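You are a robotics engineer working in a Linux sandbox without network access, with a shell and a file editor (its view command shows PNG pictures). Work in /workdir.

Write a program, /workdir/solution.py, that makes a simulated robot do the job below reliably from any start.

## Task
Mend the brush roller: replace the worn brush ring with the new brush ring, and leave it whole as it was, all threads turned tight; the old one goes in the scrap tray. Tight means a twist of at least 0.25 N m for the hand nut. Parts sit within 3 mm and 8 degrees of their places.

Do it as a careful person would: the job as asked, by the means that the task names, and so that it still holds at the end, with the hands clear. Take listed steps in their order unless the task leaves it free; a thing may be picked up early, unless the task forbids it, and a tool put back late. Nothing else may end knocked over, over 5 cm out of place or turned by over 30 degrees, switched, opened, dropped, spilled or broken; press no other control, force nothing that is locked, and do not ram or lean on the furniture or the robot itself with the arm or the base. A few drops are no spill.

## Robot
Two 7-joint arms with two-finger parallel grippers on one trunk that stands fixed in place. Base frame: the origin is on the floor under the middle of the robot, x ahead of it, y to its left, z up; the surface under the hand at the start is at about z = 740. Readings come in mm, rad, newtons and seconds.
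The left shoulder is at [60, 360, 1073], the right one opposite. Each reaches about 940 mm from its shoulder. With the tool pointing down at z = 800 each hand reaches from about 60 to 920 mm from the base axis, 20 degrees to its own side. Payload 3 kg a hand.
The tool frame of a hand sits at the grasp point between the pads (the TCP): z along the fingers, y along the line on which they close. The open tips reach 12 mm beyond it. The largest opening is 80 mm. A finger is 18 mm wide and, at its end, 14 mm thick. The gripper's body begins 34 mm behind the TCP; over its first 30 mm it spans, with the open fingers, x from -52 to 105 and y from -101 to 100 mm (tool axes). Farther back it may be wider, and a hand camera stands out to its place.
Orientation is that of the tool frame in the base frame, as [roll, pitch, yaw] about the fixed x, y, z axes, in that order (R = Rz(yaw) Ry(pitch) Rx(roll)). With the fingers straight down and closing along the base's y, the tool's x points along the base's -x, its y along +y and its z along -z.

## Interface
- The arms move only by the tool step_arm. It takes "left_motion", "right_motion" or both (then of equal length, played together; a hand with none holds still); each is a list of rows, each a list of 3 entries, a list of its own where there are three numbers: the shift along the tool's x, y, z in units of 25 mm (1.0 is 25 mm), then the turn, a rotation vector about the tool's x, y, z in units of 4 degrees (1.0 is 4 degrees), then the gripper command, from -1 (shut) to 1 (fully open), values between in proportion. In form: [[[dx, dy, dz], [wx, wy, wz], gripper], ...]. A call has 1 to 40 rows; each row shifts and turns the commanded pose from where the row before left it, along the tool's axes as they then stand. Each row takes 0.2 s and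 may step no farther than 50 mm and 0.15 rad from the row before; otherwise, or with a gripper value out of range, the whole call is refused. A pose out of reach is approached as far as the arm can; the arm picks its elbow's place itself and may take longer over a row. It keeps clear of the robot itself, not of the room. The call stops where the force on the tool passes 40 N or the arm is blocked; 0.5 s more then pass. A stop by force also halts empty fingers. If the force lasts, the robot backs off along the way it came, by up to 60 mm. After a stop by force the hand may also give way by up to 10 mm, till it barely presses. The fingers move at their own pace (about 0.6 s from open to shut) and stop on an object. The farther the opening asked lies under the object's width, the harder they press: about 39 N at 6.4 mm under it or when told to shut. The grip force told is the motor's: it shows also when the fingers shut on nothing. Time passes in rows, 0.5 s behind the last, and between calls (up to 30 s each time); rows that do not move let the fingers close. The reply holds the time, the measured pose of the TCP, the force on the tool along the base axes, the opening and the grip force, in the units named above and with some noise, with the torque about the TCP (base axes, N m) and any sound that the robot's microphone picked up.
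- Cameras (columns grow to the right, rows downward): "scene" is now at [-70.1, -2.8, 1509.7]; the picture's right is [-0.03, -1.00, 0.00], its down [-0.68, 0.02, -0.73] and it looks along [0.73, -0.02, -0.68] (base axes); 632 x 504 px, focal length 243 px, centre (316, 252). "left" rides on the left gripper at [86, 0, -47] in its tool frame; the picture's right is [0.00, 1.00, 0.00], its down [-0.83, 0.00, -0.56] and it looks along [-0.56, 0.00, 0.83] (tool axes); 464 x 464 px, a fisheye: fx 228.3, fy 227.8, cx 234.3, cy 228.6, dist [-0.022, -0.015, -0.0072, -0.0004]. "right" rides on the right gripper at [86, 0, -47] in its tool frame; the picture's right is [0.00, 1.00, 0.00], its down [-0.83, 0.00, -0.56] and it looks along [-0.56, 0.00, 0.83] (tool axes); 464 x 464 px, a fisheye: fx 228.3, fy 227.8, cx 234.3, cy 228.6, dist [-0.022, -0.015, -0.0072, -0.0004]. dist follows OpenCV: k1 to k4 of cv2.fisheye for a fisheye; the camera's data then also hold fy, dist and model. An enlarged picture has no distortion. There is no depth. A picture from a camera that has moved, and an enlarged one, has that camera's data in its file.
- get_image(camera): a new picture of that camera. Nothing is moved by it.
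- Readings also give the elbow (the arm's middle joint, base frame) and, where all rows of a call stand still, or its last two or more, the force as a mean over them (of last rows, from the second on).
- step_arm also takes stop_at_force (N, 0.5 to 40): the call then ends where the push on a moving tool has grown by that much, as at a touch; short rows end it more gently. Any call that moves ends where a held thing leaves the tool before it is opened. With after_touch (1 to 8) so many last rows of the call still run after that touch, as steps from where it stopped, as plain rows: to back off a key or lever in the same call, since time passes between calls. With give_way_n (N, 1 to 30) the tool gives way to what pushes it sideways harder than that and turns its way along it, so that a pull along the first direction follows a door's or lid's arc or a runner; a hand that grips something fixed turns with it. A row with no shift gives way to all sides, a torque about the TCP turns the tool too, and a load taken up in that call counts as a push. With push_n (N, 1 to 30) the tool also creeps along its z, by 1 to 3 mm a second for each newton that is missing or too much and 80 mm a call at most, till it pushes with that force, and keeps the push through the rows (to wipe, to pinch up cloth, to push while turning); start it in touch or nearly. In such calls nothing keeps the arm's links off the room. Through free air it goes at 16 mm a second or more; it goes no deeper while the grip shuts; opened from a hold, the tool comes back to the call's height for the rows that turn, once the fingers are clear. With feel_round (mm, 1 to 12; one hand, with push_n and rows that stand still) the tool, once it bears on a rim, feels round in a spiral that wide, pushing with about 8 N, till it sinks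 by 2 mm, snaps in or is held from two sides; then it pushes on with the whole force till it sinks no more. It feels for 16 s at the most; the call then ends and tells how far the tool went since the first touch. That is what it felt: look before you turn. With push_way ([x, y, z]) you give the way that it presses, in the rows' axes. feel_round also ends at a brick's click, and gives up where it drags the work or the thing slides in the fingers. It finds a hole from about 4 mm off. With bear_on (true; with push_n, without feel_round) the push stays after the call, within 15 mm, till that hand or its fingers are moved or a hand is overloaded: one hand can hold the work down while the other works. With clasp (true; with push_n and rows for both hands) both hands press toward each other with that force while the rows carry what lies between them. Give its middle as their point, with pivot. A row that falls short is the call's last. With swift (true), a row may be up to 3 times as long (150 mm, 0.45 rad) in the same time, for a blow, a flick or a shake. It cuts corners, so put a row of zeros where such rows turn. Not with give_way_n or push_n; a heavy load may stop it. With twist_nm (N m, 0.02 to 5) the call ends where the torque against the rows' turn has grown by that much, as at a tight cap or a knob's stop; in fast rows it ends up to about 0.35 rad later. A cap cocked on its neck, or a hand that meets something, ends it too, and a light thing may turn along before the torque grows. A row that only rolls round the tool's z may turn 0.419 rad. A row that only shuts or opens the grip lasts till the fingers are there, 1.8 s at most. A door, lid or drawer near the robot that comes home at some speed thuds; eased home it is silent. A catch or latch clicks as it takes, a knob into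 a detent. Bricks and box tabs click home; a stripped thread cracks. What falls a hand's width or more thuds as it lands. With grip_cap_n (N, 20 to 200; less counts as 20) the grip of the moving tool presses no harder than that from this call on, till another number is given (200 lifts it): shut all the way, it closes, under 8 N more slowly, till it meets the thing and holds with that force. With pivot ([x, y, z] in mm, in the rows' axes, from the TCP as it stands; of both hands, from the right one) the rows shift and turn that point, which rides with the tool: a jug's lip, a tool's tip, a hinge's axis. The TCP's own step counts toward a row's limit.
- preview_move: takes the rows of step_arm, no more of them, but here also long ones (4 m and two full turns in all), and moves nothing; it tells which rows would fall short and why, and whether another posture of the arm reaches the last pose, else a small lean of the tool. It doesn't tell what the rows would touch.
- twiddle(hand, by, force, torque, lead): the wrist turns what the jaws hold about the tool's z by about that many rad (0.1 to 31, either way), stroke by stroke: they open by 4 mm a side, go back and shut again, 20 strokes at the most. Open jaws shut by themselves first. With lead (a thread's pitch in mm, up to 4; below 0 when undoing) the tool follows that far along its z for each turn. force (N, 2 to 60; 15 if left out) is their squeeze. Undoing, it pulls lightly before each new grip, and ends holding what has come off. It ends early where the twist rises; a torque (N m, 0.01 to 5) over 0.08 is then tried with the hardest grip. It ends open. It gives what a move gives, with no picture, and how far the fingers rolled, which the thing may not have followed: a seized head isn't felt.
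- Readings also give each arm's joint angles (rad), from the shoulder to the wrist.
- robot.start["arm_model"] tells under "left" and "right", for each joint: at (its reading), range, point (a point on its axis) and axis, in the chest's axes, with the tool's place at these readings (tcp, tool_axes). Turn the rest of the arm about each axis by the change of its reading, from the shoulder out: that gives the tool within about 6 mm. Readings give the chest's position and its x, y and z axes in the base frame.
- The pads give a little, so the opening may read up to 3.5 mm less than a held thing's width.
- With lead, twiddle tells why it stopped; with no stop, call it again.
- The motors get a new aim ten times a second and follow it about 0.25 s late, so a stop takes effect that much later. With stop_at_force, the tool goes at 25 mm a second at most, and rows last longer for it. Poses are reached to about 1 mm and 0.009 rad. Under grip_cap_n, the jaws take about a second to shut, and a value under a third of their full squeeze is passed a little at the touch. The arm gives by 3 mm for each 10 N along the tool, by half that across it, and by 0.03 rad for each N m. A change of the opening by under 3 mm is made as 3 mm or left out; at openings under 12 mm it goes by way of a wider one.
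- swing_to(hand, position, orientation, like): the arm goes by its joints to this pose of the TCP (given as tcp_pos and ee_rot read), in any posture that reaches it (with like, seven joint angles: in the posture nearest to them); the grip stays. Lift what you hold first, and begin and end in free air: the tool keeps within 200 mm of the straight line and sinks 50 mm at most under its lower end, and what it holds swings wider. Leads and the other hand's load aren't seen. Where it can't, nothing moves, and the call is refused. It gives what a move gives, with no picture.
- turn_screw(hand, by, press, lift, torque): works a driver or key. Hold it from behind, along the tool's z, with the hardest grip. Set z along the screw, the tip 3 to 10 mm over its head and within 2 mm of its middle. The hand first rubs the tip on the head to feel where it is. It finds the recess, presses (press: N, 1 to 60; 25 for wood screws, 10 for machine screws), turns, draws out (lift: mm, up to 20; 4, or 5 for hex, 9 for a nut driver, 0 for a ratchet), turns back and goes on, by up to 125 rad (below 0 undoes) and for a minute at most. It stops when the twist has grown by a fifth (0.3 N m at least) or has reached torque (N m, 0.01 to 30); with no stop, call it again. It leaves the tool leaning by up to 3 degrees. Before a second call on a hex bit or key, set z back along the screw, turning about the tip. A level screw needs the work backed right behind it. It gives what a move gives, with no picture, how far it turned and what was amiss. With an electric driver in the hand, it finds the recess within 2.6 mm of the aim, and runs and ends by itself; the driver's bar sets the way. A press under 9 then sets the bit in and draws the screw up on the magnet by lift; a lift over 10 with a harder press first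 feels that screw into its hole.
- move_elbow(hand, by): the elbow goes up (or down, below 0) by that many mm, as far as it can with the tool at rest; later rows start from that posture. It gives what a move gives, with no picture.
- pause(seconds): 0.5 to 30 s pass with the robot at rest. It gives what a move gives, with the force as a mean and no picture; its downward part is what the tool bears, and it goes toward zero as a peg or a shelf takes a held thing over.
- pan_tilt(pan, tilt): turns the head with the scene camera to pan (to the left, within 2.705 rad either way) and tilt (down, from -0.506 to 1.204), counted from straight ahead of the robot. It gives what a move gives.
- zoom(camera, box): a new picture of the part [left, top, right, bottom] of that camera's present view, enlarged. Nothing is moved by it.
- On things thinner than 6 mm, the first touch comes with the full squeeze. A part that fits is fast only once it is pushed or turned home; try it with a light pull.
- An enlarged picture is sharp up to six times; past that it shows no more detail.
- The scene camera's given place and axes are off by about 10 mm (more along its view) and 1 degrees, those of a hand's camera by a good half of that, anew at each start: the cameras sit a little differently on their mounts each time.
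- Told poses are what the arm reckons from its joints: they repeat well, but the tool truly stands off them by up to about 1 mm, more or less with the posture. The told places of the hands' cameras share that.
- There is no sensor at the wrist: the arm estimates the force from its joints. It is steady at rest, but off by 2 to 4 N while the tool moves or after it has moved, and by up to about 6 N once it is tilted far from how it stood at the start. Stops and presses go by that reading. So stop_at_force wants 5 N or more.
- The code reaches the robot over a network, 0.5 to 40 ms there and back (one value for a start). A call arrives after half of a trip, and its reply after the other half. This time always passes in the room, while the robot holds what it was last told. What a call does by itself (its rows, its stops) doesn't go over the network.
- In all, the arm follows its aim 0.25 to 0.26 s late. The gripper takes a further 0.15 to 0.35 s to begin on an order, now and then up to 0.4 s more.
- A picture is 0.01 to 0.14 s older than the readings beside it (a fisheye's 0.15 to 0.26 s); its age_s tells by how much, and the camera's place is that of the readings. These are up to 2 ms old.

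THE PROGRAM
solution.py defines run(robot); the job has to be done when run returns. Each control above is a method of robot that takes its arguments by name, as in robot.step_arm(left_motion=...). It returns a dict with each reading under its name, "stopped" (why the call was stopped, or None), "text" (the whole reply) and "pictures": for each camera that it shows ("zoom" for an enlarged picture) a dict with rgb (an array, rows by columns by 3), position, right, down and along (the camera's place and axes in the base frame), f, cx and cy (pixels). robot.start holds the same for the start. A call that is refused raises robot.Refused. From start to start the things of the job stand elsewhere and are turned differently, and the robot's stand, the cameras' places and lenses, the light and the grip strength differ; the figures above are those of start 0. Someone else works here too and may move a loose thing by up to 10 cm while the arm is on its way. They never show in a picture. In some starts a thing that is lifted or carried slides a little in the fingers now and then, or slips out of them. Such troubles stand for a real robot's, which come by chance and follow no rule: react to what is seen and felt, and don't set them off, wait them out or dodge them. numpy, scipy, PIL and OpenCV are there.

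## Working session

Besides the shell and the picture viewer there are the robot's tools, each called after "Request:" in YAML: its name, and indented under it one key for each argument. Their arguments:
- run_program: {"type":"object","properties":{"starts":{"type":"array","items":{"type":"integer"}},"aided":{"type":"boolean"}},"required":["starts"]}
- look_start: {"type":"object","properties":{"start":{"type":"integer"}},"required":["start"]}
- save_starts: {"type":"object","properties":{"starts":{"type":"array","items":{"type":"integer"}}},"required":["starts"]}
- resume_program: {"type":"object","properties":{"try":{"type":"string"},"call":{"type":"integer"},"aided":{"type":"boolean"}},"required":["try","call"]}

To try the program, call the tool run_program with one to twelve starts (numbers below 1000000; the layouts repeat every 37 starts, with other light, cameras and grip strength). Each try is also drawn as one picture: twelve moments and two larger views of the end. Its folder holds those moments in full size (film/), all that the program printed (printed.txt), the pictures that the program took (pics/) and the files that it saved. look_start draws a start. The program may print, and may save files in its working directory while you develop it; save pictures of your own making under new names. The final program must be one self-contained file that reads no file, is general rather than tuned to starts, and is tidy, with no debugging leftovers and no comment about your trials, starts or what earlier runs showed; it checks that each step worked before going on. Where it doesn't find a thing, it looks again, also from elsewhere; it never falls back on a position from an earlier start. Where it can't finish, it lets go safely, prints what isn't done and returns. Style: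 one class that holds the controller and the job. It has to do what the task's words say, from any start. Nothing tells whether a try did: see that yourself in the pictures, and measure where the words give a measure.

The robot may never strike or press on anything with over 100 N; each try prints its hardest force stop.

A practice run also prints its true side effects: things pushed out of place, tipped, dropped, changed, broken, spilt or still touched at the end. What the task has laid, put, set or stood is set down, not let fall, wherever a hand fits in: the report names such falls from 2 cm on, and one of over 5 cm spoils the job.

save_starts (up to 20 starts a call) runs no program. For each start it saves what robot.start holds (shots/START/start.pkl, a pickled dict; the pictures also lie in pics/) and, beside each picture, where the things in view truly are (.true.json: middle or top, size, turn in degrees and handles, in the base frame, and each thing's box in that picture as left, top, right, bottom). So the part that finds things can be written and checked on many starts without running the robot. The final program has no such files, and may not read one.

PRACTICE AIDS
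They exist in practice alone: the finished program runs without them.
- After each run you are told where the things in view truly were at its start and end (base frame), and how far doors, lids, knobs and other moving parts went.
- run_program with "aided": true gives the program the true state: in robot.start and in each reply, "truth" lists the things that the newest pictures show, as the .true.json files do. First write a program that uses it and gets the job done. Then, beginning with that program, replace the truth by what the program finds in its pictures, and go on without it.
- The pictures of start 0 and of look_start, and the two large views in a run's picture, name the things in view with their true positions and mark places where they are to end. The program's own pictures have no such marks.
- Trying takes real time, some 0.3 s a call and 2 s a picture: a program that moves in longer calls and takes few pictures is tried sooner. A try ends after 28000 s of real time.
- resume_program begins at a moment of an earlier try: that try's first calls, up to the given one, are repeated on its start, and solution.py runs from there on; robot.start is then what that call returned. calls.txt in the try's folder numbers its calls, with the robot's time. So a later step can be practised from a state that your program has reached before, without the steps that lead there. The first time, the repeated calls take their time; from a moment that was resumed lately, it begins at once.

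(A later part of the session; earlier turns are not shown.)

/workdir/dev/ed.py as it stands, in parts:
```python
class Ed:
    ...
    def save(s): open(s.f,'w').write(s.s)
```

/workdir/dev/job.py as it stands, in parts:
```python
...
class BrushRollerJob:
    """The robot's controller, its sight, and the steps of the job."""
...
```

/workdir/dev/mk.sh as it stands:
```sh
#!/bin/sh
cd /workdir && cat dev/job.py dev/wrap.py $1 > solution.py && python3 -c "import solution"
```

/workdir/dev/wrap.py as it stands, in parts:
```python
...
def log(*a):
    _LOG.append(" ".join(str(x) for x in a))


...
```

Request:
run_program:
  starts: [119,120,121,122,123,124,125,126,127,128,129,130]
  aided: true

```text
start 119: the program ran to its end; ended at 1189 s after 427 calls; force stops 0; side effects: none; picture: runs/074_start119/film.png
truly, at the start (base frame, mm): brush ring middle [747.0, 90.0, 790.0], turned -90.0 degrees; brush ring middle [803.0, 363.0, 756.0], turned -170.0 degrees; brush ring middle [747.0, 90.0, 878.0], turned -90.0 degrees; end disc middle [747.0, 90.0, 902.0], turned -90.0 degrees; sprocket middle [747.0, 90.0, 920.0], turned -90.0 degrees; hand nut middle [747.0, 90.0, 941.0], turned -90.0 degrees; worn brush ring middle [747.0, 90.0, 834.0], turned -90.0 degrees; scrap tray top [849.0, -98.0, 744.0], turned -61.0 degrees
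truly, at the end (base frame, mm): brush ring middle [747.0, 90.0, 790.0], turned -90.0 degrees; brush ring middle [747.0, 90.0, 834.0], turned -151.0 degrees; spacer middle [747.0, 90.0, 856.0], turned -89.0 degrees; brush ring middle [747.0, 90.0, 878.0], turned -90.0 degrees; end disc middle [747.0, 90.0, 902.0], turned -89.0 degrees; sprocket middle [747.0, 90.0, 920.0], turned -90.0 degrees; hand nut middle [747.0, 90.0, 941.0], turned -137.0 degrees; worn brush ring middle [856.0, -91.0, 760.0], turned 90.0 degrees; scrap tray top [849.0, -98.0, 744.0], turned -61.0 degrees
trying again: the top ring slipped out of the fingers
trying again: the worn ring slipped out of the fingers
trying again: the new ring slipped out of the fingers
done: the roller has its new ring and the worn one is in the scrap tray
END 427 calls, clock 1189.0 cpu 34

start 120: the program ran to its end; ended at 1046 s after 368 calls; force stops 0; side effects: none; picture: runs/074_start120/film.png
truly, at the start (base frame, mm): brush ring middle [647.0, 40.0, 790.0], turned -90.0 degrees; brush ring middle [717.0, 256.0, 756.0], turned 38.0 degrees; brush ring middle [647.0, 40.0, 878.0], turned -90.0 degrees; end disc middle [647.0, 40.0, 902.0], turned -90.0 degrees; sprocket middle [647.0, 40.0, 920.0], turned -90.0 degrees; hand nut middle [647.0, 40.0, 941.0], turned -90.0 degrees; worn brush ring middle [647.0, 40.0, 834.0], turned -90.0 degrees; scrap tray top [676.0, -153.0, 744.0], turned -93.0 degrees
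truly, at the end (base frame, mm): brush ring middle [647.0, 40.0, 790.0], turned -90.0 degrees; spacer middle [647.0, 40.0, 812.0], turned -90.0 degrees; brush ring middle [647.0, 40.0, 834.0], turned 30.0 degrees; brush ring middle [647.0, 40.0, 878.0], turned -90.0 degrees; end disc middle [647.0, 41.0, 902.0], turned -90.0 degrees; sprocket middle [647.0, 41.0, 920.0], turned -90.0 degrees; hand nut middle [647.0, 40.0, 941.0], turned -139.0 degrees; worn brush ring middle [681.0, -152.0, 760.0], turned -90.0 degrees; scrap tray top [676.0, -153.0, 744.0], turned -93.0 degrees; air elbow middle [571.0, 532.0, 764.0], turned -90.0 degrees; air elbow middle [571.0, 580.0, 764.0], turned -90.0 degrees; soft finger middle [666.0, 508.0, 797.0], turned -90.0 degrees; soft finger middle [666.0, 566.0, 797.0], turned -90.0 degrees; screw and elbow holder middle [577.0, 600.0, 748.0], turned -90.0 degrees; electric cross screwdriver middle [766.0, 610.0, 899.0], turned -90.0 degrees; soft finger middle [666.0, 624.0, 797.0], turned -90.0 degrees
done: the roller has its new ring and the worn one is in the scrap tray
END 368 calls, clock 1046.0 cpu 25

start 121: the program ran to its end; ended at 1092 s after 382 calls; force stops 0; side effects: none; picture: runs/074_start121/film.png
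truly, at the start (base frame, mm): brush ring middle [747.0, 40.0, 790.0], turned -90.0 degrees; brush ring middle [806.0, 370.0, 756.0], turned -100.0 degrees; brush ring middle [747.0, 40.0, 878.0], turned -90.0 degrees; end disc middle [747.0, 40.0, 902.0], turned -90.0 degrees; sprocket middle [747.0, 40.0, 920.0], turned -90.0 degrees; hand nut middle [747.0, 40.0, 941.0], turned -90.0 degrees; worn brush ring middle [747.0, 40.0, 834.0], turned -90.0 degrees; scrap tray top [767.0, -166.0, 744.0], turned -98.0 degrees
truly, at the end (base frame, mm): brush ring middle [747.0, 40.0, 790.0], turned -90.0 degrees; brush ring middle [747.0, 40.0, 834.0], turned -89.0 degrees; brush ring middle [747.0, 40.0, 878.0], turned -89.0 degrees; end disc middle [748.0, 40.0, 902.0], turned -90.0 degrees; sprocket middle [747.0, 40.0, 920.0], turned -89.0 degrees; hand nut middle [747.0, 40.0, 941.0], turned -154.0 degrees; worn brush ring middle [770.0, -166.0, 760.0], turned -90.0 degrees; scrap tray top [767.0, -166.0, 744.0], turned -98.0 degrees
trying again: the worn ring was missed by the jaws
done: the roller has its new ring and the worn one is in the scrap tray
END 382 calls, clock 1092.3 cpu 27

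start 122: the program ran to its end; ended at 1056 s after 367 calls; force stops 0; side effects: none; picture: runs/074_start122/film.png
truly, at the start (base frame, mm): brush ring middle [697.0, 90.0, 790.0], turned -90.0 degrees; brush ring middle [609.0, 243.0, 756.0], turned 161.0 degrees; brush ring middle [697.0, 90.0, 878.0], turned -90.0 degrees; end disc middle [697.0, 90.0, 902.0], turned -90.0 degrees; sprocket middle [697.0, 90.0, 920.0], turned -90.0 degrees; hand nut middle [697.0, 90.0, 941.0], turned -90.0 degrees; worn brush ring middle [697.0, 90.0, 834.0], turned -90.0 degrees; scrap tray top [695.0, -99.0, 744.0], turned -111.0 degrees; scrap tray middle [695.0, -99.0, 757.0], turned -111.0 degrees
truly, at the end (base frame, mm): brush ring middle [697.0, 90.0, 790.0], turned -90.0 degrees; brush ring middle [697.0, 90.0, 834.0], turned 150.0 degrees; brush ring middle [697.0, 90.0, 878.0], turned -90.0 degrees; end disc middle [697.0, 90.0, 902.0], turned -90.0 degrees; sprocket middle [697.0, 91.0, 920.0], turned -90.0 degrees; hand nut middle [697.0, 90.0, 941.0], turned -147.0 degrees; worn brush ring middle [699.0, -102.0, 760.0], turned -90.0 degrees; scrap tray top [695.0, -99.0, 744.0], turned -111.0 degrees; air elbow middle [621.0, 582.0, 764.0], turned -90.0 degrees
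trying again: the new ring slipped out of the fingers
done: the roller has its new ring and the worn one is in the scrap tray
END 367 calls, clock 1055.5 cpu 26

start 123: the program ran to its end; ended at 1049 s after 360 calls; force stops 0; side effects: none; picture: runs/074_start123/film.png
truly, at the start (base frame, mm): brush ring middle [697.0, -10.0, 790.0], turned -90.0 degrees; brush ring middle [681.0, 191.0, 756.0], turned 139.0 degrees; brush ring middle [697.0, -10.0, 878.0], turned -90.0 degrees; end disc middle [697.0, -10.0, 902.0], turned -90.0 degrees; sprocket middle [697.0, -10.0, 920.0], turned -90.0 degrees; hand nut middle [697.0, -10.0, 941.0], turned -90.0 degrees; worn brush ring middle [697.0, -10.0, 834.0], turned -90.0 degrees; scrap tray top [723.0, -289.0, 744.0], turned -93.0 degrees; soft finger middle [716.0, 458.0, 797.0], turned -90.0 degrees
truly, at the end (base frame, mm): brush ring middle [697.0, -10.0, 790.0], turned -90.0 degrees; spacer middle [697.0, -10.0, 812.0], turned -90.0 degrees; brush ring middle [697.0, -9.0, 834.0], turned 151.0 degrees; brush ring middle [697.0, -9.0, 878.0], turned -90.0 degrees; end disc middle [696.0, -10.0, 902.0], turned -90.0 degrees; sprocket middle [697.0, -9.0, 920.0], turned -90.0 degrees; hand nut middle [697.0, -10.0, 941.0], turned -26.0 degrees; worn brush ring middle [725.0, -288.0, 760.0], turned -90.0 degrees; scrap tray top [723.0, -289.0, 744.0], turned -93.0 degrees; air elbow middle [621.0, 530.0, 764.0], turned -90.0 degrees; air elbow middle [621.0, 482.0, 764.0], turned -90.0 degrees
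done: the roller has its new ring and the worn one is in the scrap tray
END 360 calls, clock 1049.2 cpu 25

start 124: the program ran to its end; ended at 1100 s after 403 calls; force stops 0; side effects: none; picture: runs/074_start124/film.png
truly, at the start (base frame, mm): brush ring middle [747.0, -60.0, 790.0], turned -90.0 degrees; brush ring middle [812.0, 224.0, 756.0], turned 18.0 degrees; brush ring middle [747.0, -60.0, 878.0], turned -90.0 degrees; end disc middle [747.0, -60.0, 902.0], turned -90.0 degrees; sprocket middle [747.0, -60.0, 920.0], turned -90.0 degrees; hand nut middle [747.0, -60.0, 941.0], turned -90.0 degrees; worn brush ring middle [747.0, -60.0, 834.0], turned -90.0 degrees; scrap tray top [832.0, -275.0, 744.0], turned -60.0 degrees
truly, at the end (base frame, mm): brush ring middle [747.0, -60.0, 790.0], turned -90.0 degrees; spacer middle [747.0, -60.0, 812.0], turned -90.0 degrees; brush ring middle [747.0, -60.0, 834.0], turned 29.0 degrees; brush ring middle [747.0, -60.0, 878.0], turned -91.0 degrees; end disc middle [747.0, -61.0, 902.0], turned -90.0 degrees; sprocket middle [747.0, -60.0, 920.0], turned -90.0 degrees; hand nut middle [747.0, -60.0, 941.0], turned 42.0 degrees; worn brush ring middle [835.0, -272.0, 760.0], turned -90.0 degrees; scrap tray top [832.0, -275.0, 744.0], turned -60.0 degrees
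trying again: the worn ring slipped out of the fingers
trying again: the spacer slipped out of the fingers
done: the roller has its new ring and the worn one is in the scrap tray
END 403 calls, clock 1099.9 cpu 28

start 125: the program ran to its end; ended at 1023 s after 363 calls; force stops 0; side effects: none; picture: runs/074_start125/film.png
truly, at the start (base frame, mm): brush ring middle [647.0, 40.0, 790.0], turned -90.0 degrees; brush ring middle [544.0, 177.0, 756.0], turned 0.0 degrees; brush ring middle [647.0, 40.0, 878.0], turned -90.0 degrees; end disc middle [647.0, 40.0, 902.0], turned -90.0 degrees; sprocket middle [647.0, 40.0, 920.0], turned -90.0 degrees; hand nut middle [647.0, 40.0, 941.0], turned -90.0 degrees; worn brush ring middle [647.0, 40.0, 834.0], turned -90.0 degrees; scrap tray top [676.0, -204.0, 744.0], turned -57.0 degrees; soft finger middle [666.0, 508.0, 797.0], turned -90.0 degrees; electric cross screwdriver middle [766.0, 610.0, 899.0], turned -90.0 degrees; scrap tray middle [676.0, -204.0, 757.0], turned -57.0 degrees; soft finger middle [666.0, 566.0, 797.0], turned -90.0 degrees; air elbow middle [571.0, 532.0, 764.0], turned -90.0 degrees; way bar (green end pushed in: it drives in; red: o middle [761.0, 610.0, 848.0], slid to 5.0 (shut -5.0, open 5.0); air elbow middle [571.0, 580.0, 764.0], turned -90.0 degrees; soft finger middle [666.0, 624.0, 797.0], turned -90.0 degrees
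truly, at the end (base frame, mm): brush ring middle [647.0, 40.0, 790.0], turned -90.0 degrees; brush ring middle [648.0, 40.0, 834.0], turned -30.0 degrees; brush ring middle [647.0, 40.0, 878.0], turned -90.0 degrees; end disc middle [648.0, 40.0, 902.0], turned -90.0 degrees; sprocket middle [647.0, 40.0, 920.0], turned -89.0 degrees; hand nut middle [647.0, 40.0, 941.0], turned -141.0 degrees; worn brush ring middle [679.0, -203.0, 760.0], turned -90.0 degrees; scrap tray top [676.0, -204.0, 744.0], turned -57.0 degrees; air elbow middle [571.0, 532.0, 764.0], turned -90.0 degrees; air elbow middle [571.0, 580.0, 764.0], turned -90.0 degrees; soft finger middle [666.0, 508.0, 797.0], turned -90.0 degrees; soft finger middle [666.0, 566.0, 797.0], turned -90.0 degrees; screw and elbow holder middle [577.0, 600.0, 748.0], turned -90.0 degrees; soft finger middle [666.0, 624.0, 797.0], turned -90.0 degrees; electric cross screwdriver middle [766.0, 610.0, 899.0], turned -90.0 degrees
truly, parts that move: way bar (green end pushed in: it drives in; red: o slides from -5 (shut) to 5 (open) mm: 5 at the start, 5 to 5 on the way, 5 at the end
trying again: the top ring slipped out of the fingers
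done: the roller has its new ring and the worn one is in the scrap tray
END 363 calls, clock 1022.8 cpu 26

start 126: the program ran to its end; ended at 1035 s after 360 calls; force stops 0; side effects: none; picture: runs/074_start126/film.png
truly, at the start (base frame, mm): brush ring middle [747.0, 90.0, 790.0], turned -90.0 degrees; brush ring middle [813.0, 447.0, 756.0], turned -100.0 degrees; brush ring middle [747.0, 90.0, 878.0], turned -90.0 degrees; end disc middle [747.0, 90.0, 902.0], turned -90.0 degrees; sprocket middle [747.0, 90.0, 920.0], turned -90.0 degrees; hand nut middle [747.0, 90.0, 941.0], turned -90.0 degrees; worn brush ring middle [747.0, 90.0, 834.0], turned -90.0 degrees; scrap tray top [757.0, -138.0, 744.0], turned -58.0 degrees
truly, at the end (base frame, mm): brush ring middle [747.0, 90.0, 790.0], turned -90.0 degrees; brush ring middle [747.0, 90.0, 834.0], turned -90.0 degrees; spacer middle [747.0, 91.0, 856.0], turned -90.0 degrees; brush ring middle [747.0, 91.0, 878.0], turned -90.0 degrees; end disc middle [747.0, 91.0, 902.0], turned -90.0 degrees; sprocket middle [747.0, 91.0, 920.0], turned -90.0 degrees; hand nut middle [747.0, 90.0, 941.0], turned -144.0 degrees; worn brush ring middle [757.0, -137.0, 760.0], turned -90.0 degrees; scrap tray top [757.0, -138.0, 744.0], turned -58.0 degrees
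done: the roller has its new ring and the worn one is in the scrap tray
END 360 calls, clock 1034.6 cpu 25

start 127: the program ran to its end; ended at 1012 s after 341 calls; force stops 0; side effects: none; picture: runs/074_start127/film.png
truly, at the start (base frame, mm): brush ring middle [747.0, 40.0, 790.0], turned -90.0 degrees; brush ring middle [565.0, 59.0, 756.0], turned -48.0 degrees; brush ring middle [747.0, 40.0, 878.0], turned -90.0 degrees; end disc middle [747.0, 40.0, 902.0], turned -90.0 degrees; sprocket middle [747.0, 40.0, 920.0], turned -90.0 degrees; hand nut middle [747.0, 40.0, 941.0], turned -90.0 degrees; worn brush ring middle [747.0, 40.0, 834.0], turned -90.0 degrees; scrap tray top [717.0, -246.0, 744.0], turned -83.0 degrees; scrap tray middle [717.0, -246.0, 757.0], turned -83.0 degrees
truly, at the end (base frame, mm): brush ring middle [747.0, 40.0, 790.0], turned -90.0 degrees; brush ring middle [747.0, 40.0, 834.0], turned -31.0 degrees; brush ring middle [747.0, 40.0, 878.0], turned -90.0 degrees; end disc middle [748.0, 40.0, 902.0], turned -90.0 degrees; sprocket middle [747.0, 40.0, 920.0], turned -90.0 degrees; hand nut middle [747.0, 40.0, 941.0], turned -151.0 degrees; worn brush ring middle [718.0, -248.0, 760.0], turned -90.0 degrees; scrap tray top [717.0, -246.0, 744.0], turned -83.0 degrees
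done: the roller has its new ring and the worn one is in the scrap tray
END 341 calls, clock 1012.3 cpu 27

start 128: the program ran to its end; ended at 1182 s after 453 calls; force stops 0; side effects: none; picture: runs/074_start128/film.png
truly, at the start (base frame, mm): brush ring middle [697.0, -110.0, 790.0], turned -90.0 degrees; brush ring middle [709.0, 93.0, 756.0], turned -62.0 degrees; brush ring middle [697.0, -110.0, 878.0], turned -90.0 degrees; end disc middle [697.0, -110.0, 902.0], turned -90.0 degrees; sprocket middle [697.0, -110.0, 920.0], turned -90.0 degrees; hand nut middle [697.0, -110.0, 941.0], turned -90.0 degrees; worn brush ring middle [697.0, -110.0, 834.0], turned -90.0 degrees; scrap tray top [682.0, -290.0, 744.0], turned -103.0 degrees
truly, at the end (base frame, mm): brush ring middle [697.0, -110.0, 790.0], turned -90.0 degrees; spacer middle [696.0, -110.0, 812.0], turned -90.0 degrees; brush ring middle [697.0, -110.0, 834.0], turned 27.0 degrees; brush ring middle [697.0, -110.0, 878.0], turned -91.0 degrees; end disc middle [697.0, -111.0, 902.0], turned -93.0 degrees; sprocket middle [697.0, -110.0, 920.0], turned -90.0 degrees; hand nut middle [697.0, -110.0, 941.0], turned 35.0 degrees; worn brush ring middle [682.0, -290.0, 760.0], turned -91.0 degrees; scrap tray top [682.0, -290.0, 744.0], turned -103.0 degrees; air elbow middle [621.0, 430.0, 764.0], turned -90.0 degrees
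trying again: the worn ring slipped out of the fingers
trying again: the new ring slipped out of the fingers
trying again: the new ring was missed by the jaws
done: the roller has its new ring and the worn one is in the scrap tray
END 453 calls, clock 1181.9 cpu 33

start 129: the program ran to its end; ended at 1013 s after 337 calls; force stops 0; side effects: none; picture: runs/074_start129/film.png
truly, at the start (base frame, mm): brush ring middle [747.0, 90.0, 790.0], turned -90.0 degrees; brush ring middle [748.0, 245.0, 756.0], turned 105.0 degrees; brush ring middle [747.0, 90.0, 878.0], turned -90.0 degrees; end disc middle [747.0, 90.0, 902.0], turned -90.0 degrees; sprocket middle [747.0, 90.0, 920.0], turned -90.0 degrees; hand nut middle [747.0, 90.0, 941.0], turned -90.0 degrees; worn brush ring middle [747.0, 90.0, 834.0], turned -90.0 degrees; scrap tray top [770.0, -110.0, 744.0], turned -123.0 degrees
truly, at the end (base frame, mm): brush ring middle [747.0, 90.0, 790.0], turned -90.0 degrees; brush ring middle [747.0, 90.0, 834.0], turned 90.0 degrees; brush ring middle [747.0, 90.0, 878.0], turned -90.0 degrees; end disc middle [747.0, 90.0, 902.0], turned -91.0 degrees; sprocket middle [747.0, 90.0, 920.0], turned -90.0 degrees; hand nut middle [747.0, 90.0, 941.0], turned -148.0 degrees; worn brush ring middle [776.0, -110.0, 760.0], turned -90.0 degrees; scrap tray top [770.0, -110.0, 744.0], turned -123.0 degrees
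done: the roller has its new ring and the worn one is in the scrap tray
END 337 calls, clock 1012.5 cpu 24

start 130: the program ran to its end; ended at 1047 s after 367 calls; force stops 0; side effects: none; picture: runs/074_start130/film.png
truly, at the start (base frame, mm): brush ring middle [647.0, 40.0, 790.0], turned -90.0 degrees; brush ring middle [520.0, 282.0, 756.0], turned 18.0 degrees; brush ring middle [647.0, 40.0, 878.0], turned -90.0 degrees; end disc middle [647.0, 40.0, 902.0], turned -90.0 degrees; sprocket middle [647.0, 40.0, 920.0], turned -90.0 degrees; hand nut middle [647.0, 40.0, 941.0], turned -90.0 degrees; worn brush ring middle [647.0, 40.0, 834.0], turned -90.0 degrees; scrap tray top [719.0, -228.0, 744.0], turned -87.0 degrees; scrap tray middle [719.0, -228.0, 757.0], turned -87.0 degrees
truly, at the end (base frame, mm): brush ring middle [647.0, 40.0, 790.0], turned -90.0 degrees; spacer middle [647.0, 40.0, 812.0], turned -90.0 degrees; brush ring middle [647.0, 41.0, 834.0], turned 30.0 degrees; brush ring middle [647.0, 41.0, 878.0], turned -90.0 degrees; end disc middle [648.0, 40.0, 902.0], turned -89.0 degrees; sprocket middle [647.0, 40.0, 920.0], turned -90.0 degrees; hand nut middle [647.0, 40.0, 941.0], turned -139.0 degrees; worn brush ring middle [722.0, -231.0, 760.0], turned -93.0 degrees; scrap tray top [719.0, -228.0, 744.0], turned -87.0 degrees; air elbow middle [571.0, 532.0, 764.0], turned -90.0 degrees; air elbow middle [571.0, 580.0, 764.0], turned -90.0 degrees; soft finger middle [666.0, 508.0, 797.0], turned -90.0 degrees; soft finger middle [666.0, 566.0, 797.0], turned -90.0 degrees; screw and elbow holder middle [577.0, 600.0, 748.0], turned -90.0 degrees; soft finger middle [666.0, 624.0, 797.0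], turned -90.0 degrees; electric cross screwdriver middle [766.0, 610.0, 899.0], turned -90.0 degrees
trying again: the hand nut slipped out of the fingers
trying again: the end disc slipped out of the fingers
done: the roller has its new ring and the worn one is in the scrap tray
END 367 calls, clock 1046.8 cpu 27
```

```bash
cd /workdir && grep -c "passed its limit\|blocked" runs/074_*/log.txt | tr '\n' ' '; echo; grep -c "SHORT" runs/074_*/log.txt | tr '\n' ' '; echo; grep -h "heard" runs/074_*/log.txt | sed 's/.*heard/heard/' | sort | uniq -c; grep -h "twiddle stopped" runs/074_*/log.txt | sed 's/.*twiddle/twiddle/' | sort | uniq -c; cp dev/job.py dev/job_v12.py; cp dev/job.py solution.py; python3 -c "import solution"; grep -n "open(\|pickle\|truth\|print(" solution.py; wc -l solution.py
```

```text
runs/074_start119/log.txt:0 runs/074_start120/log.txt:0 runs/074_start121/log.txt:0 runs/074_start122/log.txt:0 runs/074_start123/log.txt:0 runs/074_start124/log.txt:0 runs/074_start125/log.txt:0 runs/074_start126/log.txt:0 runs/074_start127/log.txt:0 runs/074_start128/log.txt:0 runs/074_start129/log.txt:0 runs/074_start130/log.txt:0 
runs/074_start119/log.txt:1 runs/074_start120/log.txt:1 runs/074_start121/log.txt:0 runs/074_start122/log.txt:2 runs/074_start123/log.txt:1 runs/074_start124/log.txt:0 runs/074_start125/log.txt:2 runs/074_start126/log.txt:3 runs/074_start127/log.txt:2 runs/074_start128/log.txt:0 runs/074_start129/log.txt:2 runs/074_start130/log.txt:0 
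      2 heard: thud
     12 twiddle stopped: it has come off its thread and is still held
     12 twiddle stopped: the twist at the wrist rose to the torque asked for
1283:                print("trying again:", trouble)
1500:            print("done: the roller has its new ring and the worn one is in the scrap tray")
1502:            print(f"stopped, as {trouble}; not done:", ", ".join(step[0] for step in steps))
1508 solution.py
```

Request:
run_program:
  starts: [5000,5001,5002,5003,5004,5005,5006,5007,5008,5009,5010,5011]

```text
start 5000: the program ran to its end; ended at 1036 s after 363 calls; force stops 0; side effects: none; picture: runs/075_start5000/film.png
truly, at the start (base frame, mm): brush ring middle [597.0, -10.0, 790.0], turned -90.0 degrees; brush ring middle [649.0, 204.0, 756.0], turned -148.0 degrees; brush ring middle [597.0, -10.0, 878.0], turned -90.0 degrees; end disc middle [597.0, -10.0, 902.0], turned -90.0 degrees; sprocket middle [597.0, -10.0, 920.0], turned -90.0 degrees; hand nut middle [597.0, -10.0, 941.0], turned -90.0 degrees; worn brush ring middle [597.0, -10.0, 834.0], turned -90.0 degrees; scrap tray top [639.0, -270.0, 744.0], turned -91.0 degrees; soft finger middle [616.0, 458.0, 797.0], turned -90.0 degrees; electric cross screwdriver middle [716.0, 560.0, 899.0], turned -90.0 degrees; soft finger middle [616.0, 516.0, 797.0], turned -90.0 degrees; way bar (green end pushed in: it drives in; red: o middle [711.0, 560.0, 848.0], slid to 5.0 (shut -5.0, open 5.0); air elbow middle [521.0, 482.0, 764.0], turned -90.0 degrees; scrap tray middle [639.0, -270.0, 757.0], turned -91.0 degrees; soft finger middle [616.0, 574.0, 797.0], turned -90.0 degrees
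truly, at the end (base frame, mm): brush ring middle [597.0, -10.0, 790.0], turned -90.0 degrees; spacer middle [597.0, -10.0, 812.0], turned -90.0 degrees; brush ring middle [597.0, -10.0, 834.0], turned -149.0 degrees; brush ring middle [597.0, -10.0, 878.0], turned -90.0 degrees; end disc middle [598.0, -10.0, 902.0], turned -90.0 degrees; sprocket middle [598.0, -10.0, 920.0], turned -90.0 degrees; hand nut middle [597.0, -10.0, 941.0], turned 34.0 degrees; worn brush ring middle [641.0, -270.0, 760.0], turned -90.0 degrees; scrap tray top [639.0, -270.0, 744.0], turned -91.0 degrees; air elbow middle [521.0, 530.0, 764.0], turned -90.0 degrees; air elbow middle [521.0, 482.0, 764.0], turned -90.0 degrees; electric cross screwdriver middle [716.0, 560.0, 899.0], turned -90.0 degrees; soft finger middle [616.0, 516.0, 797.0], turned -90.0 degrees; soft finger middle [616.0, 574.0, 797.0], turned -90.0 degrees; soft finger middle [616.0, 458.0, 797.0], turned -90.0 degrees; screw and elbow holder middle [527.0, 550.0, 748.0], turned -90.0 degrees
truly, parts that move: way bar (green end pushed in: it drives in; red: o slides from -5 (shut) to 5 (open) mm: 5 at the start, 5 to 5 on the way, 5 at the end
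done: the roller has its new ring and the worn one is in the scrap tray

start 5001: the program ran to its end; ended at 997 s after 345 calls; force stops 0; side effects: none; picture: runs/075_start5001/film.png
truly, at the start (base frame, mm): brush ring middle [647.0, 40.0, 790.0], turned -90.0 degrees; brush ring middle [633.0, 228.0, 756.0], turned -159.0 degrees; brush ring middle [647.0, 40.0, 878.0], turned -90.0 degrees; end disc middle [647.0, 40.0, 902.0], turned -90.0 degrees; sprocket middle [647.0, 40.0, 920.0], turned -90.0 degrees; hand nut middle [647.0, 40.0, 941.0], turned -90.0 degrees; worn brush ring middle [647.0, 40.0, 834.0], turned -90.0 degrees; scrap tray top [759.0, -225.0, 744.0], turned -116.0 degrees
truly, at the end (base frame, mm): brush ring middle [647.0, 40.0, 790.0], turned -90.0 degrees; spacer middle [647.0, 40.0, 812.0], turned -90.0 degrees; brush ring middle [647.0, 40.0, 834.0], turned 150.0 degrees; brush ring middle [647.0, 40.0, 878.0], turned -90.0 degrees; end disc middle [648.0, 40.0, 902.0], turned -85.0 degrees; sprocket middle [647.0, 41.0, 920.0], turned -90.0 degrees; hand nut middle [647.0, 40.0, 941.0], turned -137.0 degrees; worn brush ring middle [763.0, -224.0, 760.0], turned -91.0 degrees; scrap tray top [759.0, -225.0, 744.0], turned -116.0 degrees; air elbow middle [571.0, 532.0, 764.0], turned -90.0 degrees; air elbow middle [571.0, 580.0, 764.0], turned -90.0 degrees; soft finger middle [666.0, 508.0, 797.0], turned -90.0 degrees; soft finger middle [666.0, 566.0, 797.0], turned -90.0 degrees; screw and elbow holder middle [577.0, 600.0, 748.0], turned -90.0 degrees; soft finger middle [666.0, 624.0, 797.0], turned -90.0 degrees; electric cross screwdriver middle [766.0, 610.0, 899.0], turned -90.0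 degrees
done: the roller has its new ring and the worn one is in the scrap tray

start 5002: the program ran to its end; ended at 1017 s after 359 calls; force stops 0; side effects: none; picture: runs/075_start5002/film.png
truly, at the start (base frame, mm): brush ring middle [697.0, -10.0, 790.0], turned -90.0 degrees; brush ring middle [633.0, 123.0, 756.0], turned 94.0 degrees; brush ring middle [697.0, -10.0, 878.0], turned -90.0 degrees; end disc middle [697.0, -10.0, 902.0], turned -90.0 degrees; sprocket middle [697.0, -10.0, 920.0], turned -90.0 degrees; hand nut middle [697.0, -10.0, 941.0], turned -90.0 degrees; worn brush ring middle [697.0, -10.0, 834.0], turned -90.0 degrees; scrap tray top [749.0, -292.0, 744.0], turned -111.0 degrees; scrap tray middle [749.0, -292.0, 757.0], turned -111.0 degrees
truly, at the end (base frame, mm): brush ring middle [697.0, -10.0, 790.0], turned -90.0 degrees; spacer middle [697.0, -10.0, 812.0], turned -90.0 degrees; brush ring middle [697.0, -9.0, 834.0], turned 150.0 degrees; brush ring middle [697.0, -10.0, 878.0], turned -89.0 degrees; end disc middle [698.0, -10.0, 902.0], turned -90.0 degrees; sprocket middle [697.0, -9.0, 920.0], turned -89.0 degrees; hand nut middle [697.0, -10.0, 941.0], turned 43.0 degrees; worn brush ring middle [749.0, -294.0, 760.0], turned -90.0 degrees; scrap tray top [749.0, -292.0, 744.0], turned -111.0 degrees; air elbow middle [621.0, 530.0, 764.0], turned -90.0 degrees; air elbow middle [621.0, 482.0, 764.0], turned -90.0 degrees
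done: the roller has its new ring and the worn one is in the scrap tray

start 5003: the program ran to its end; ended at 1091 s after 366 calls; force stops 0; side effects: none; picture: runs/075_start5003/film.png
truly, at the start (base frame, mm): brush ring middle [747.0, 90.0, 790.0], turned -90.0 degrees; brush ring middle [803.0, 363.0, 756.0], turned -170.0 degrees; brush ring middle [747.0, 90.0, 878.0], turned -90.0 degrees; end disc middle [747.0, 90.0, 902.0], turned -90.0 degrees; sprocket middle [747.0, 90.0, 920.0], turned -90.0 degrees; hand nut middle [747.0, 90.0, 941.0], turned -90.0 degrees; worn brush ring middle [747.0, 90.0, 834.0], turned -90.0 degrees; scrap tray top [849.0, -98.0, 744.0], turned -61.0 degrees
truly, at the end (base frame, mm): brush ring middle [747.0, 90.0, 790.0], turned -90.0 degrees; brush ring middle [747.0, 91.0, 834.0], turned -150.0 degrees; spacer middle [747.0, 90.0, 856.0], turned -90.0 degrees; brush ring middle [747.0, 90.0, 878.0], turned -90.0 degrees; end disc middle [747.0, 91.0, 902.0], turned -90.0 degrees; sprocket middle [747.0, 90.0, 920.0], turned -90.0 degrees; hand nut middle [747.0, 90.0, 941.0], turned -146.0 degrees; worn brush ring middle [856.0, -106.0, 760.0], turned 91.0 degrees; scrap tray top [849.0, -98.0, 744.0], turned -61.0 degrees
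done: the roller has its new ring and the worn one is in the scrap tray

start 5004: the program ran to its end; ended at 2257 s after 994 calls; force stops 0; side effects: none; picture: runs/075_start5004/film.png
truly, at the start (base frame, mm): brush ring middle [647.0, 40.0, 790.0], turned -90.0 degrees; brush ring middle [717.0, 256.0, 756.0], turned 38.0 degrees; brush ring middle [647.0, 40.0, 878.0], turned -90.0 degrees; end disc middle [647.0, 40.0, 902.0], turned -90.0 degrees; sprocket middle [647.0, 40.0, 920.0], turned -90.0 degrees; hand nut middle [647.0, 40.0, 941.0], turned -90.0 degrees; worn brush ring middle [647.0, 40.0, 834.0], turned -90.0 degrees; scrap tray top [676.0, -153.0, 744.0], turned -93.0 degrees
truly, at the end (base frame, mm): brush ring middle [647.0, 40.0, 790.0], turned -90.0 degrees; spacer middle [647.0, 40.0, 812.0], turned -90.0 degrees; brush ring middle [717.0, 256.0, 756.0], turned 38.0 degrees; brush ring middle [647.0, 40.0, 878.0], turned -90.0 degrees; end disc middle [650.0, 40.0, 925.0], turned -94.0 degrees; sprocket middle [447.0, 120.0, 750.0], turned -90.0 degrees; hand nut middle [468.0, 40.0, 751.0], turned -105.0 degrees; worn brush ring middle [647.0, 40.0, 834.0], turned -90.0 degrees; scrap tray top [676.0, -153.0, 744.0], turned -93.0 degrees; air elbow middle [571.0, 532.0, 764.0], turned -90.0 degrees; air elbow middle [571.0, 580.0, 764.0], turned -90.0 degrees; soft finger middle [666.0, 508.0, 797.0], turned -90.0 degrees; soft finger middle [666.0, 566.0, 797.0], turned -90.0 degrees; screw and elbow holder middle [577.0, 600.0, 748.0], turned -90.0 degrees; soft finger middle [666.0, 624.0, 797.0], turned -90.0 degrees; electric cross screwdriver middle [766.0, 610.0, 899.0], turned -90.0 degrees
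truly, parts that move: way bar (green end pushed in: it drives in; red: o slides from -5 (shut) to 5 (open) mm: 5 at the start, 5 to 5 on the way, 5 at the end; electric cross screwdriver shaft turns from 0 (shut) to 360 (open) degrees: -0 at the start, -0 to -0 on the way, -0 at the end
trying again: the end disc slipped out of the fingers
stopped, as the end disc is nowhere on the bench; not done: take off the end disc, take off the top ring, take off the spacer, take off the worn ring, measure the shaft, scrap the worn ring, put on the new ring, put on the spacer, put on the top ring, put on the end disc, put on the sprocket, put on the hand nut, check that the worn ring is still in the tray

start 5005: the program ran to its end; ended at 1307 s after 492 calls; force stops 0; side effects: none; picture: runs/075_start5005/film.png
truly, at the start (base frame, mm): brush ring middle [747.0, 40.0, 790.0], turned -90.0 degrees; brush ring middle [806.0, 369.0, 756.0], turned -100.0 degrees; brush ring middle [747.0, 40.0, 878.0], turned -90.0 degrees; end disc middle [747.0, 40.0, 902.0], turned -90.0 degrees; sprocket middle [747.0, 40.0, 920.0], turned -90.0 degrees; hand nut middle [747.0, 40.0, 941.0], turned -90.0 degrees; worn brush ring middle [747.0, 40.0, 834.0], turned -90.0 degrees; scrap tray top [767.0, -166.0, 744.0], turned -98.0 degrees
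truly, at the end (base frame, mm): brush ring middle [747.0, 40.0, 790.0], turned -90.0 degrees; spacer middle [747.0, 40.0, 812.0], turned -90.0 degrees; brush ring middle [747.0, 40.0, 834.0], turned -90.0 degrees; brush ring middle [747.0, 40.0, 878.0], turned -89.0 degrees; end disc middle [747.0, 41.0, 902.0], turned -89.0 degrees; sprocket middle [747.0, 40.0, 920.0], turned -90.0 degrees; hand nut middle [747.0, 40.0, 941.0], turned -150.0 degrees; worn brush ring middle [772.0, -168.0, 760.0], turned -90.0 degrees; scrap tray top [767.0, -166.0, 744.0], turned -98.0 degrees
trying again: the sprocket slipped out of the fingers
trying again: the worn ring was missed by the jaws
trying again: the worn ring slipped out of the fingers
trying again: the top ring slipped out of the fingers
trying again: the top ring slipped out of the fingers
trying again: the end disc slipped out of the fingers
done: the roller has its new ring and the worn one is in the scrap tray

start 5006: the program ran to its end; ended at 1003 s after 343 calls; force stops 0; side effects: none; picture: runs/075_start5006/film.png
truly, at the start (base frame, mm): brush ring middle [697.0, 90.0, 790.0], turned -90.0 degrees; brush ring middle [609.0, 243.0, 756.0], turned 161.0 degrees; brush ring middle [697.0, 90.0, 878.0], turned -90.0 degrees; end disc middle [697.0, 90.0, 902.0], turned -90.0 degrees; sprocket middle [697.0, 90.0, 920.0], turned -90.0 degrees; hand nut middle [697.0, 90.0, 941.0], turned -90.0 degrees; worn brush ring middle [697.0, 90.0, 834.0], turned -90.0 degrees; scrap tray top [695.0, -99.0, 744.0], turned -111.0 degrees
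truly, at the end (base frame, mm): brush ring middle [697.0, 90.0, 790.0], turned -90.0 degrees; spacer middle [697.0, 90.0, 812.0], turned -90.0 degrees; brush ring middle [696.0, 90.0, 834.0], turned 150.0 degrees; spacer middle [697.0, 91.0, 856.0], turned -90.0 degrees; brush ring middle [697.0, 91.0, 878.0], turned -90.0 degrees; end disc middle [697.0, 91.0, 902.0], turned -89.0 degrees; sprocket middle [697.0, 91.0, 920.0], turned -89.0 degrees; hand nut middle [697.0, 90.0, 941.0], turned -134.0 degrees; worn brush ring middle [696.0, -101.0, 760.0], turned -90.0 degrees; scrap tray top [695.0, -99.0, 744.0], turned -111.0 degrees; air elbow middle [621.0, 582.0, 764.0], turned -90.0 degrees; air elbow middle [621.0, 630.0, 764.0], turned -90.0 degrees
done: the roller has its new ring and the worn one is in the scrap tray

start 5007: the program ran to its end; ended at 1123 s after 411 calls; force stops 0; side effects: none; picture: runs/075_start5007/film.png
truly, at the start (base frame, mm): brush ring middle [697.0, -10.0, 790.0], turned -90.0 degrees; brush ring middle [681.0, 190.0, 756.0], turned 139.0 degrees; brush ring middle [697.0, -10.0, 878.0], turned -90.0 degrees; end disc middle [697.0, -10.0, 902.0], turned -90.0 degrees; sprocket middle [697.0, -10.0, 920.0], turned -90.0 degrees; hand nut middle [697.0, -10.0, 941.0], turned -90.0 degrees; worn brush ring middle [697.0, -10.0, 834.0], turned -90.0 degrees; scrap tray top [723.0, -289.0, 744.0], turned -93.0 degrees; soft finger middle [716.0, 458.0, 797.0], turned -90.0 degrees; leaflet middle [971.0, 154.0, 873.0], turned -74.0 degrees
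truly, at the end (base frame, mm): brush ring middle [697.0, -10.0, 790.0], turned -90.0 degrees; spacer middle [697.0, -10.0, 812.0], turned -90.0 degrees; brush ring middle [697.0, -10.0, 834.0], turned 150.0 degrees; brush ring middle [697.0, -10.0, 878.0], turned -90.0 degrees; end disc middle [697.0, -10.0, 902.0], turned -91.0 degrees; sprocket middle [697.0, -10.0, 920.0], turned -90.0 degrees; hand nut middle [697.0, -10.0, 941.0], turned 41.0 degrees; worn brush ring middle [726.0, -291.0, 760.0], turned -90.0 degrees; scrap tray top [723.0, -289.0, 744.0], turned -93.0 degrees; air elbow middle [621.0, 530.0, 764.0], turned -90.0 degrees; air elbow middle [621.0, 482.0, 764.0], turned -90.0 degrees
trying again: the spacer slipped out of the fingers
trying again: the left hand does not see the hand nut clearly
done: the roller has its new ring and the worn one is in the scrap tray

start 5008: the program ran to its end; ended at 1039 s after 357 calls; force stops 0; side effects: none; picture: runs/075_start5008/film.png
truly, at the start (base frame, mm): brush ring middle [747.0, -60.0, 790.0], turned -90.0 degrees; brush ring middle [812.0, 224.0, 756.0], turned 18.0 degrees; brush ring middle [747.0, -60.0, 878.0], turned -90.0 degrees; end disc middle [747.0, -60.0, 902.0], turned -90.0 degrees; sprocket middle [747.0, -60.0, 920.0], turned -90.0 degrees; hand nut middle [747.0, -60.0, 941.0], turned -90.0 degrees; worn brush ring middle [747.0, -60.0, 834.0], turned -90.0 degrees; scrap tray top [832.0, -275.0, 744.0], turned -60.0 degrees
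truly, at the end (base frame, mm): brush ring middle [747.0, -60.0, 790.0], turned -90.0 degrees; spacer middle [747.0, -60.0, 812.0], turned -90.0 degrees; brush ring middle [747.0, -60.0, 834.0], turned 30.0 degrees; brush ring middle [747.0, -59.0, 878.0], turned -90.0 degrees; end disc middle [747.0, -60.0, 902.0], turned -93.0 degrees; sprocket middle [747.0, -59.0, 920.0], turned -89.0 degrees; hand nut middle [747.0, -60.0, 941.0], turned -17.0 degrees; worn brush ring middle [832.0, -272.0, 760.0], turned -90.0 degrees; scrap tray top [832.0, -275.0, 744.0], turned -60.0 degrees
done: the roller has its new ring and the worn one is in the scrap tray

start 5009: the program ran to its end; ended at 983 s after 342 calls; force stops 0; side effects: none; picture: runs/075_start5009/film.png
truly, at the start (base frame, mm): brush ring middle [647.0, 40.0, 790.0], turned -90.0 degrees; brush ring middle [544.0, 177.0, 756.0], turned 0.0 degrees; brush ring middle [647.0, 40.0, 878.0], turned -90.0 degrees; end disc middle [647.0, 40.0, 902.0], turned -90.0 degrees; sprocket middle [647.0, 40.0, 920.0], turned -90.0 degrees; hand nut middle [647.0, 40.0, 941.0], turned -90.0 degrees; worn brush ring middle [647.0, 40.0, 834.0], turned -90.0 degrees; scrap tray top [676.0, -204.0, 744.0], turned -57.0 degrees; scrap tray middle [676.0, -204.0, 757.0], turned -57.0 degrees
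truly, at the end (base frame, mm): brush ring middle [647.0, 40.0, 790.0], turned -90.0 degrees; brush ring middle [647.0, 41.0, 834.0], turned -29.0 degrees; brush ring middle [647.0, 40.0, 878.0], turned -90.0 degrees; end disc middle [647.0, 41.0, 902.0], turned -90.0 degrees; sprocket middle [647.0, 41.0, 920.0], turned -90.0 degrees; hand nut middle [647.0, 40.0, 941.0], turned -136.0 degrees; worn brush ring middle [678.0, -203.0, 760.0], turned -90.0 degrees; scrap tray top [676.0, -204.0, 744.0], turned -57.0 degrees; air elbow middle [571.0, 532.0, 764.0], turned -90.0 degrees; air elbow middle [571.0, 580.0, 764.0], turned -90.0 degrees; soft finger middle [666.0, 508.0, 797.0], turned -90.0 degrees; soft finger middle [666.0, 566.0, 797.0], turned -90.0 degrees; screw and elbow holder middle [577.0, 600.0, 748.0], turned -90.0 degrees; electric cross screwdriver middle [766.0, 610.0, 899.0], turned -90.0 degrees; soft finger middle [666.0, 624.0, 797.0], turned -90.0 degrees
done: the roller has its new ring and the worn one is in the scrap tray

start 5010: the program ran to its end; ended at 1166 s after 429 calls; force stops 0; side effects: none; picture: runs/075_start5010/film.png
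truly, at the start (base frame, mm): brush ring middle [747.0, 90.0, 790.0], turned -90.0 degrees; brush ring middle [813.0, 447.0, 756.0], turned -100.0 degrees; brush ring middle [747.0, 90.0, 878.0], turned -90.0 degrees; end disc middle [747.0, 90.0, 902.0], turned -90.0 degrees; sprocket middle [747.0, 90.0, 920.0], turned -90.0 degrees; hand nut middle [747.0, 90.0, 941.0], turned -90.0 degrees; worn brush ring middle [747.0, 90.0, 834.0], turned -90.0 degrees; scrap tray top [757.0, -138.0, 744.0], turned -58.0 degrees
truly, at the end (base frame, mm): brush ring middle [747.0, 90.0, 790.0], turned -90.0 degrees; brush ring middle [747.0, 90.0, 834.0], turned -90.0 degrees; spacer middle [747.0, 91.0, 856.0], turned -90.0 degrees; brush ring middle [747.0, 91.0, 878.0], turned -89.0 degrees; end disc middle [747.0, 91.0, 902.0], turned -92.0 degrees; sprocket middle [747.0, 91.0, 920.0], turned -89.0 degrees; hand nut middle [747.0, 90.0, 941.0], turned -149.0 degrees; worn brush ring middle [756.0, -133.0, 760.0], turned -90.0 degrees; scrap tray top [757.0, -138.0, 744.0], turned -58.0 degrees
trying again: the right hand does not see the end disc clearly
done: the roller has its new ring and the worn one is in the scrap tray

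start 5011: the program ran to its end; ended at 1019 s after 341 calls; force stops 0; side effects: none; picture: runs/075_start5011/film.png
truly, at the start (base frame, mm): brush ring middle [747.0, 40.0, 790.0], turned -90.0 degrees; brush ring middle [565.0, 59.0, 756.0], turned -48.0 degrees; brush ring middle [747.0, 40.0, 878.0], turned -90.0 degrees; end disc middle [747.0, 40.0, 902.0], turned -90.0 degrees; sprocket middle [747.0, 40.0, 920.0], turned -90.0 degrees; hand nut middle [747.0, 40.0, 941.0], turned -90.0 degrees; worn brush ring middle [747.0, 40.0, 834.0], turned -90.0 degrees; scrap tray top [717.0, -246.0, 744.0], turned -83.0 degrees
truly, at the end (base frame, mm): brush ring middle [747.0, 40.0, 790.0], turned -90.0 degrees; brush ring middle [748.0, 40.0, 834.0], turned -30.0 degrees; brush ring middle [748.0, 40.0, 878.0], turned -90.0 degrees; end disc middle [747.0, 41.0, 902.0], turned -89.0 degrees; sprocket middle [747.0, 40.0, 920.0], turned -90.0 degrees; hand nut middle [747.0, 40.0, 941.0], turned 84.0 degrees; worn brush ring middle [718.0, -248.0, 760.0], turned -90.0 degrees; scrap tray top [717.0, -246.0, 744.0], turned -83.0 degrees
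trying again: the end disc slipped out of the fingers
done: the roller has its new ring and the worn one is in the scrap tray
```

```bash
cd /workdir && sed -n 66,115p runs/075_start5004/calls.txt | tr '\n' ';'; ls runs/075_start5004/pics | grep png | sed -n 15,45p | tr '\n' ' '; ls runs/075_start5004
```

```text
66 323.6 s step_arm;67 324.5 s step_arm;68 325.4 s step_arm;69 325.4 s zoom;70 327.9 s step_arm;71 330.6 s step_arm;72 330.6 s zoom;73 331.8 s step_arm;74 332.7 s step_arm;75 334.2 s step_arm;76 337.3 s step_arm;77 338.6 s step_arm;78 340.1 s step_arm;79 343.2 s step_arm;80 344.3 s step_arm;81 345.8 s step_arm;82 346.7 s step_arm;83 348.0 s step_arm;84 348.9 s step_arm;85 348.9 s zoom;86 349.0 s zoom;87 349.2 s zoom;88 349.3 s zoom;89 349.5 s zoom;90 349.6 s zoom;91 349.8 s zoom;92 352.8 s step_arm;93 352.8 s zoom;94 354.7 s step_arm;95 354.7 s zoom;96 354.9 s zoom;97 357.3 s step_arm;98 359.4 s step_arm;99 359.4 s zoom;100 359.6 s zoom;101 361.9 s step_arm;102 370.4 s step_arm;103 372.7 s step_arm;104 372.7 s zoom;105 374.2 s step_arm;106 377.5 s step_arm;107 379.0 s step_arm;108 379.0 s zoom;109 381.2 s step_arm;110 383.5 s step_arm;111 385.2 s step_arm;112 385.2 s zoom;113 387.3 s step_arm;114 390.6 s step_arm;115 393.1 s step_arm;030_zoom.png 033_zoom.png 035_zoom.png 038_zoom.png 039_zoom.png 060_zoom.png 063_zoom.png 082_zoom.png 085_zoom.png 099_zoom.png 1000_zoom.png 1003_zoom.png 1005_zoom.png 1007_zoom.png 100_zoom.png 1010_zoom.png 1011_zoom.png 1015_zoom.png 1018_zoom.png 101_zoom.png 1021_zoom.png 1025_zoom.png 1028_zoom.png 102_zoom.png 1032_zoom.png 1035_zoom.png 1038_zoom.png 103_zoom.png 1041_zoom.png 104_zoom.png 105_zoom.png calls.txt
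film
film.png
pics
printed.txt
solution.py
```

```bash
cd /workdir && python3 - <<'EOF'
from PIL import Image
import glob
ims=[Image.open(f"runs/075_start5004/pics/{n:03d}_zoom.png").resize((400,400)) for n in (85,99,100,101,102,103,104,105)]
W=Image.new("RGB",(1600,800))
for i,im in enumerate(ims): W.paste(im,((i%4)*400,(i//4)*400))
W.save("dev/m.png")
EOF
cat runs/075_start5004/pics/101_zoom.json
```

```text
{"position": [647.6, 22.6, 1101.4], "right": [-1.0, 0.0012, -0.0039], "down": [0.0022, 0.9627, -0.2708], "along": [0.0034, -0.2708, -0.9627], "f": 659.5, "cx": 234.8, "cy": -39.1, "age_s": 0.172}
```

View /workdir/dev/m.png

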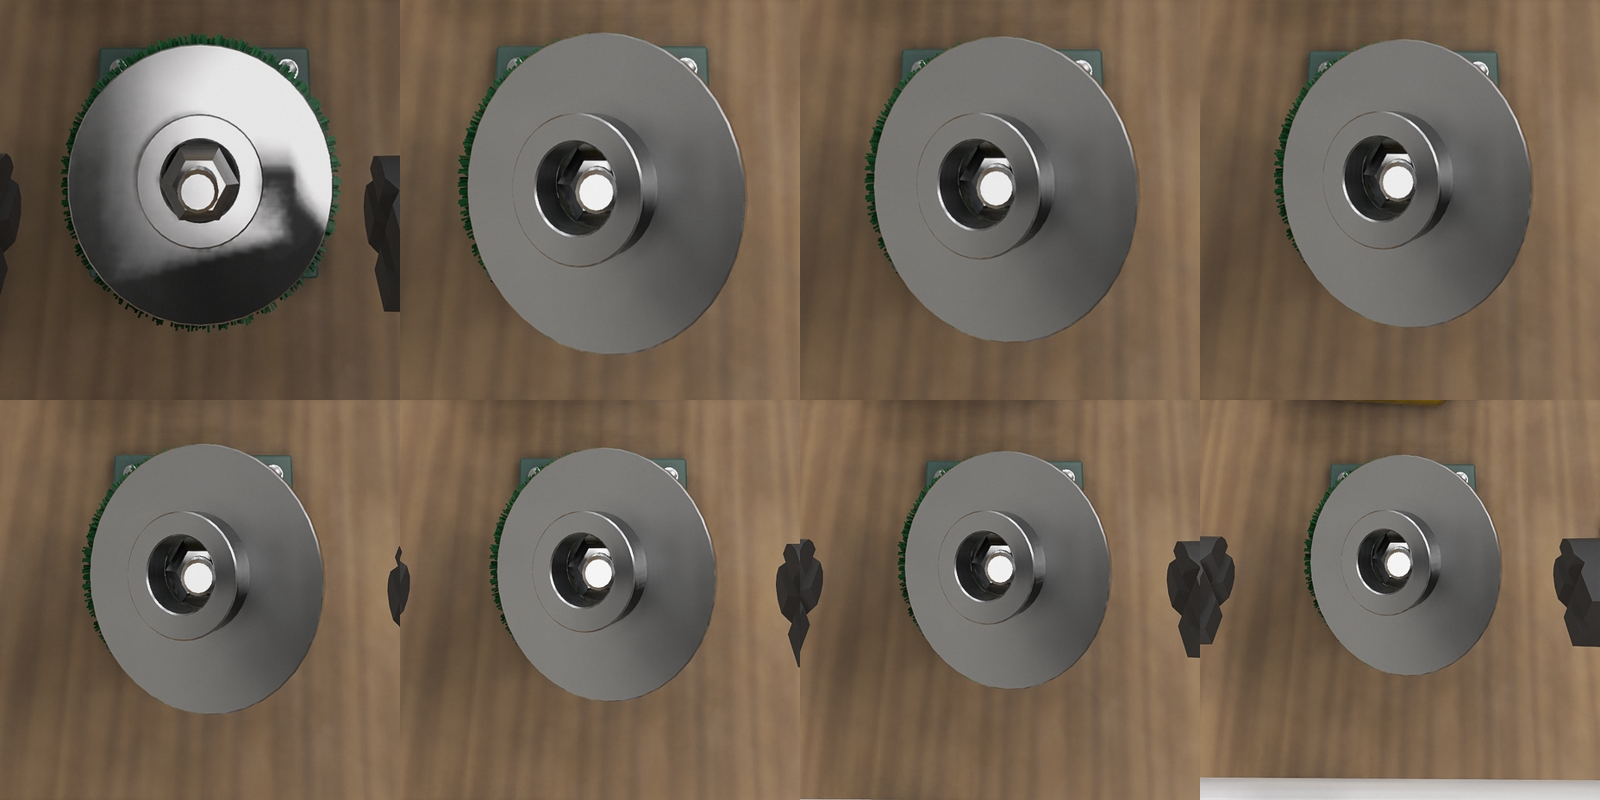

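```bash
cd /workdir && cat > dev/xstop.py <<'EOF'


def _stop(self, name, near):
    log("SEARCH would begin", self.robot.truth)
    raise KeyboardInterrupt


BrushRollerJob.search = _stop
BrushRollerJob.let_go = lambda self: None
EOF
sh dev/mk.sh dev/xstop.py
```

```text
(no output)
```

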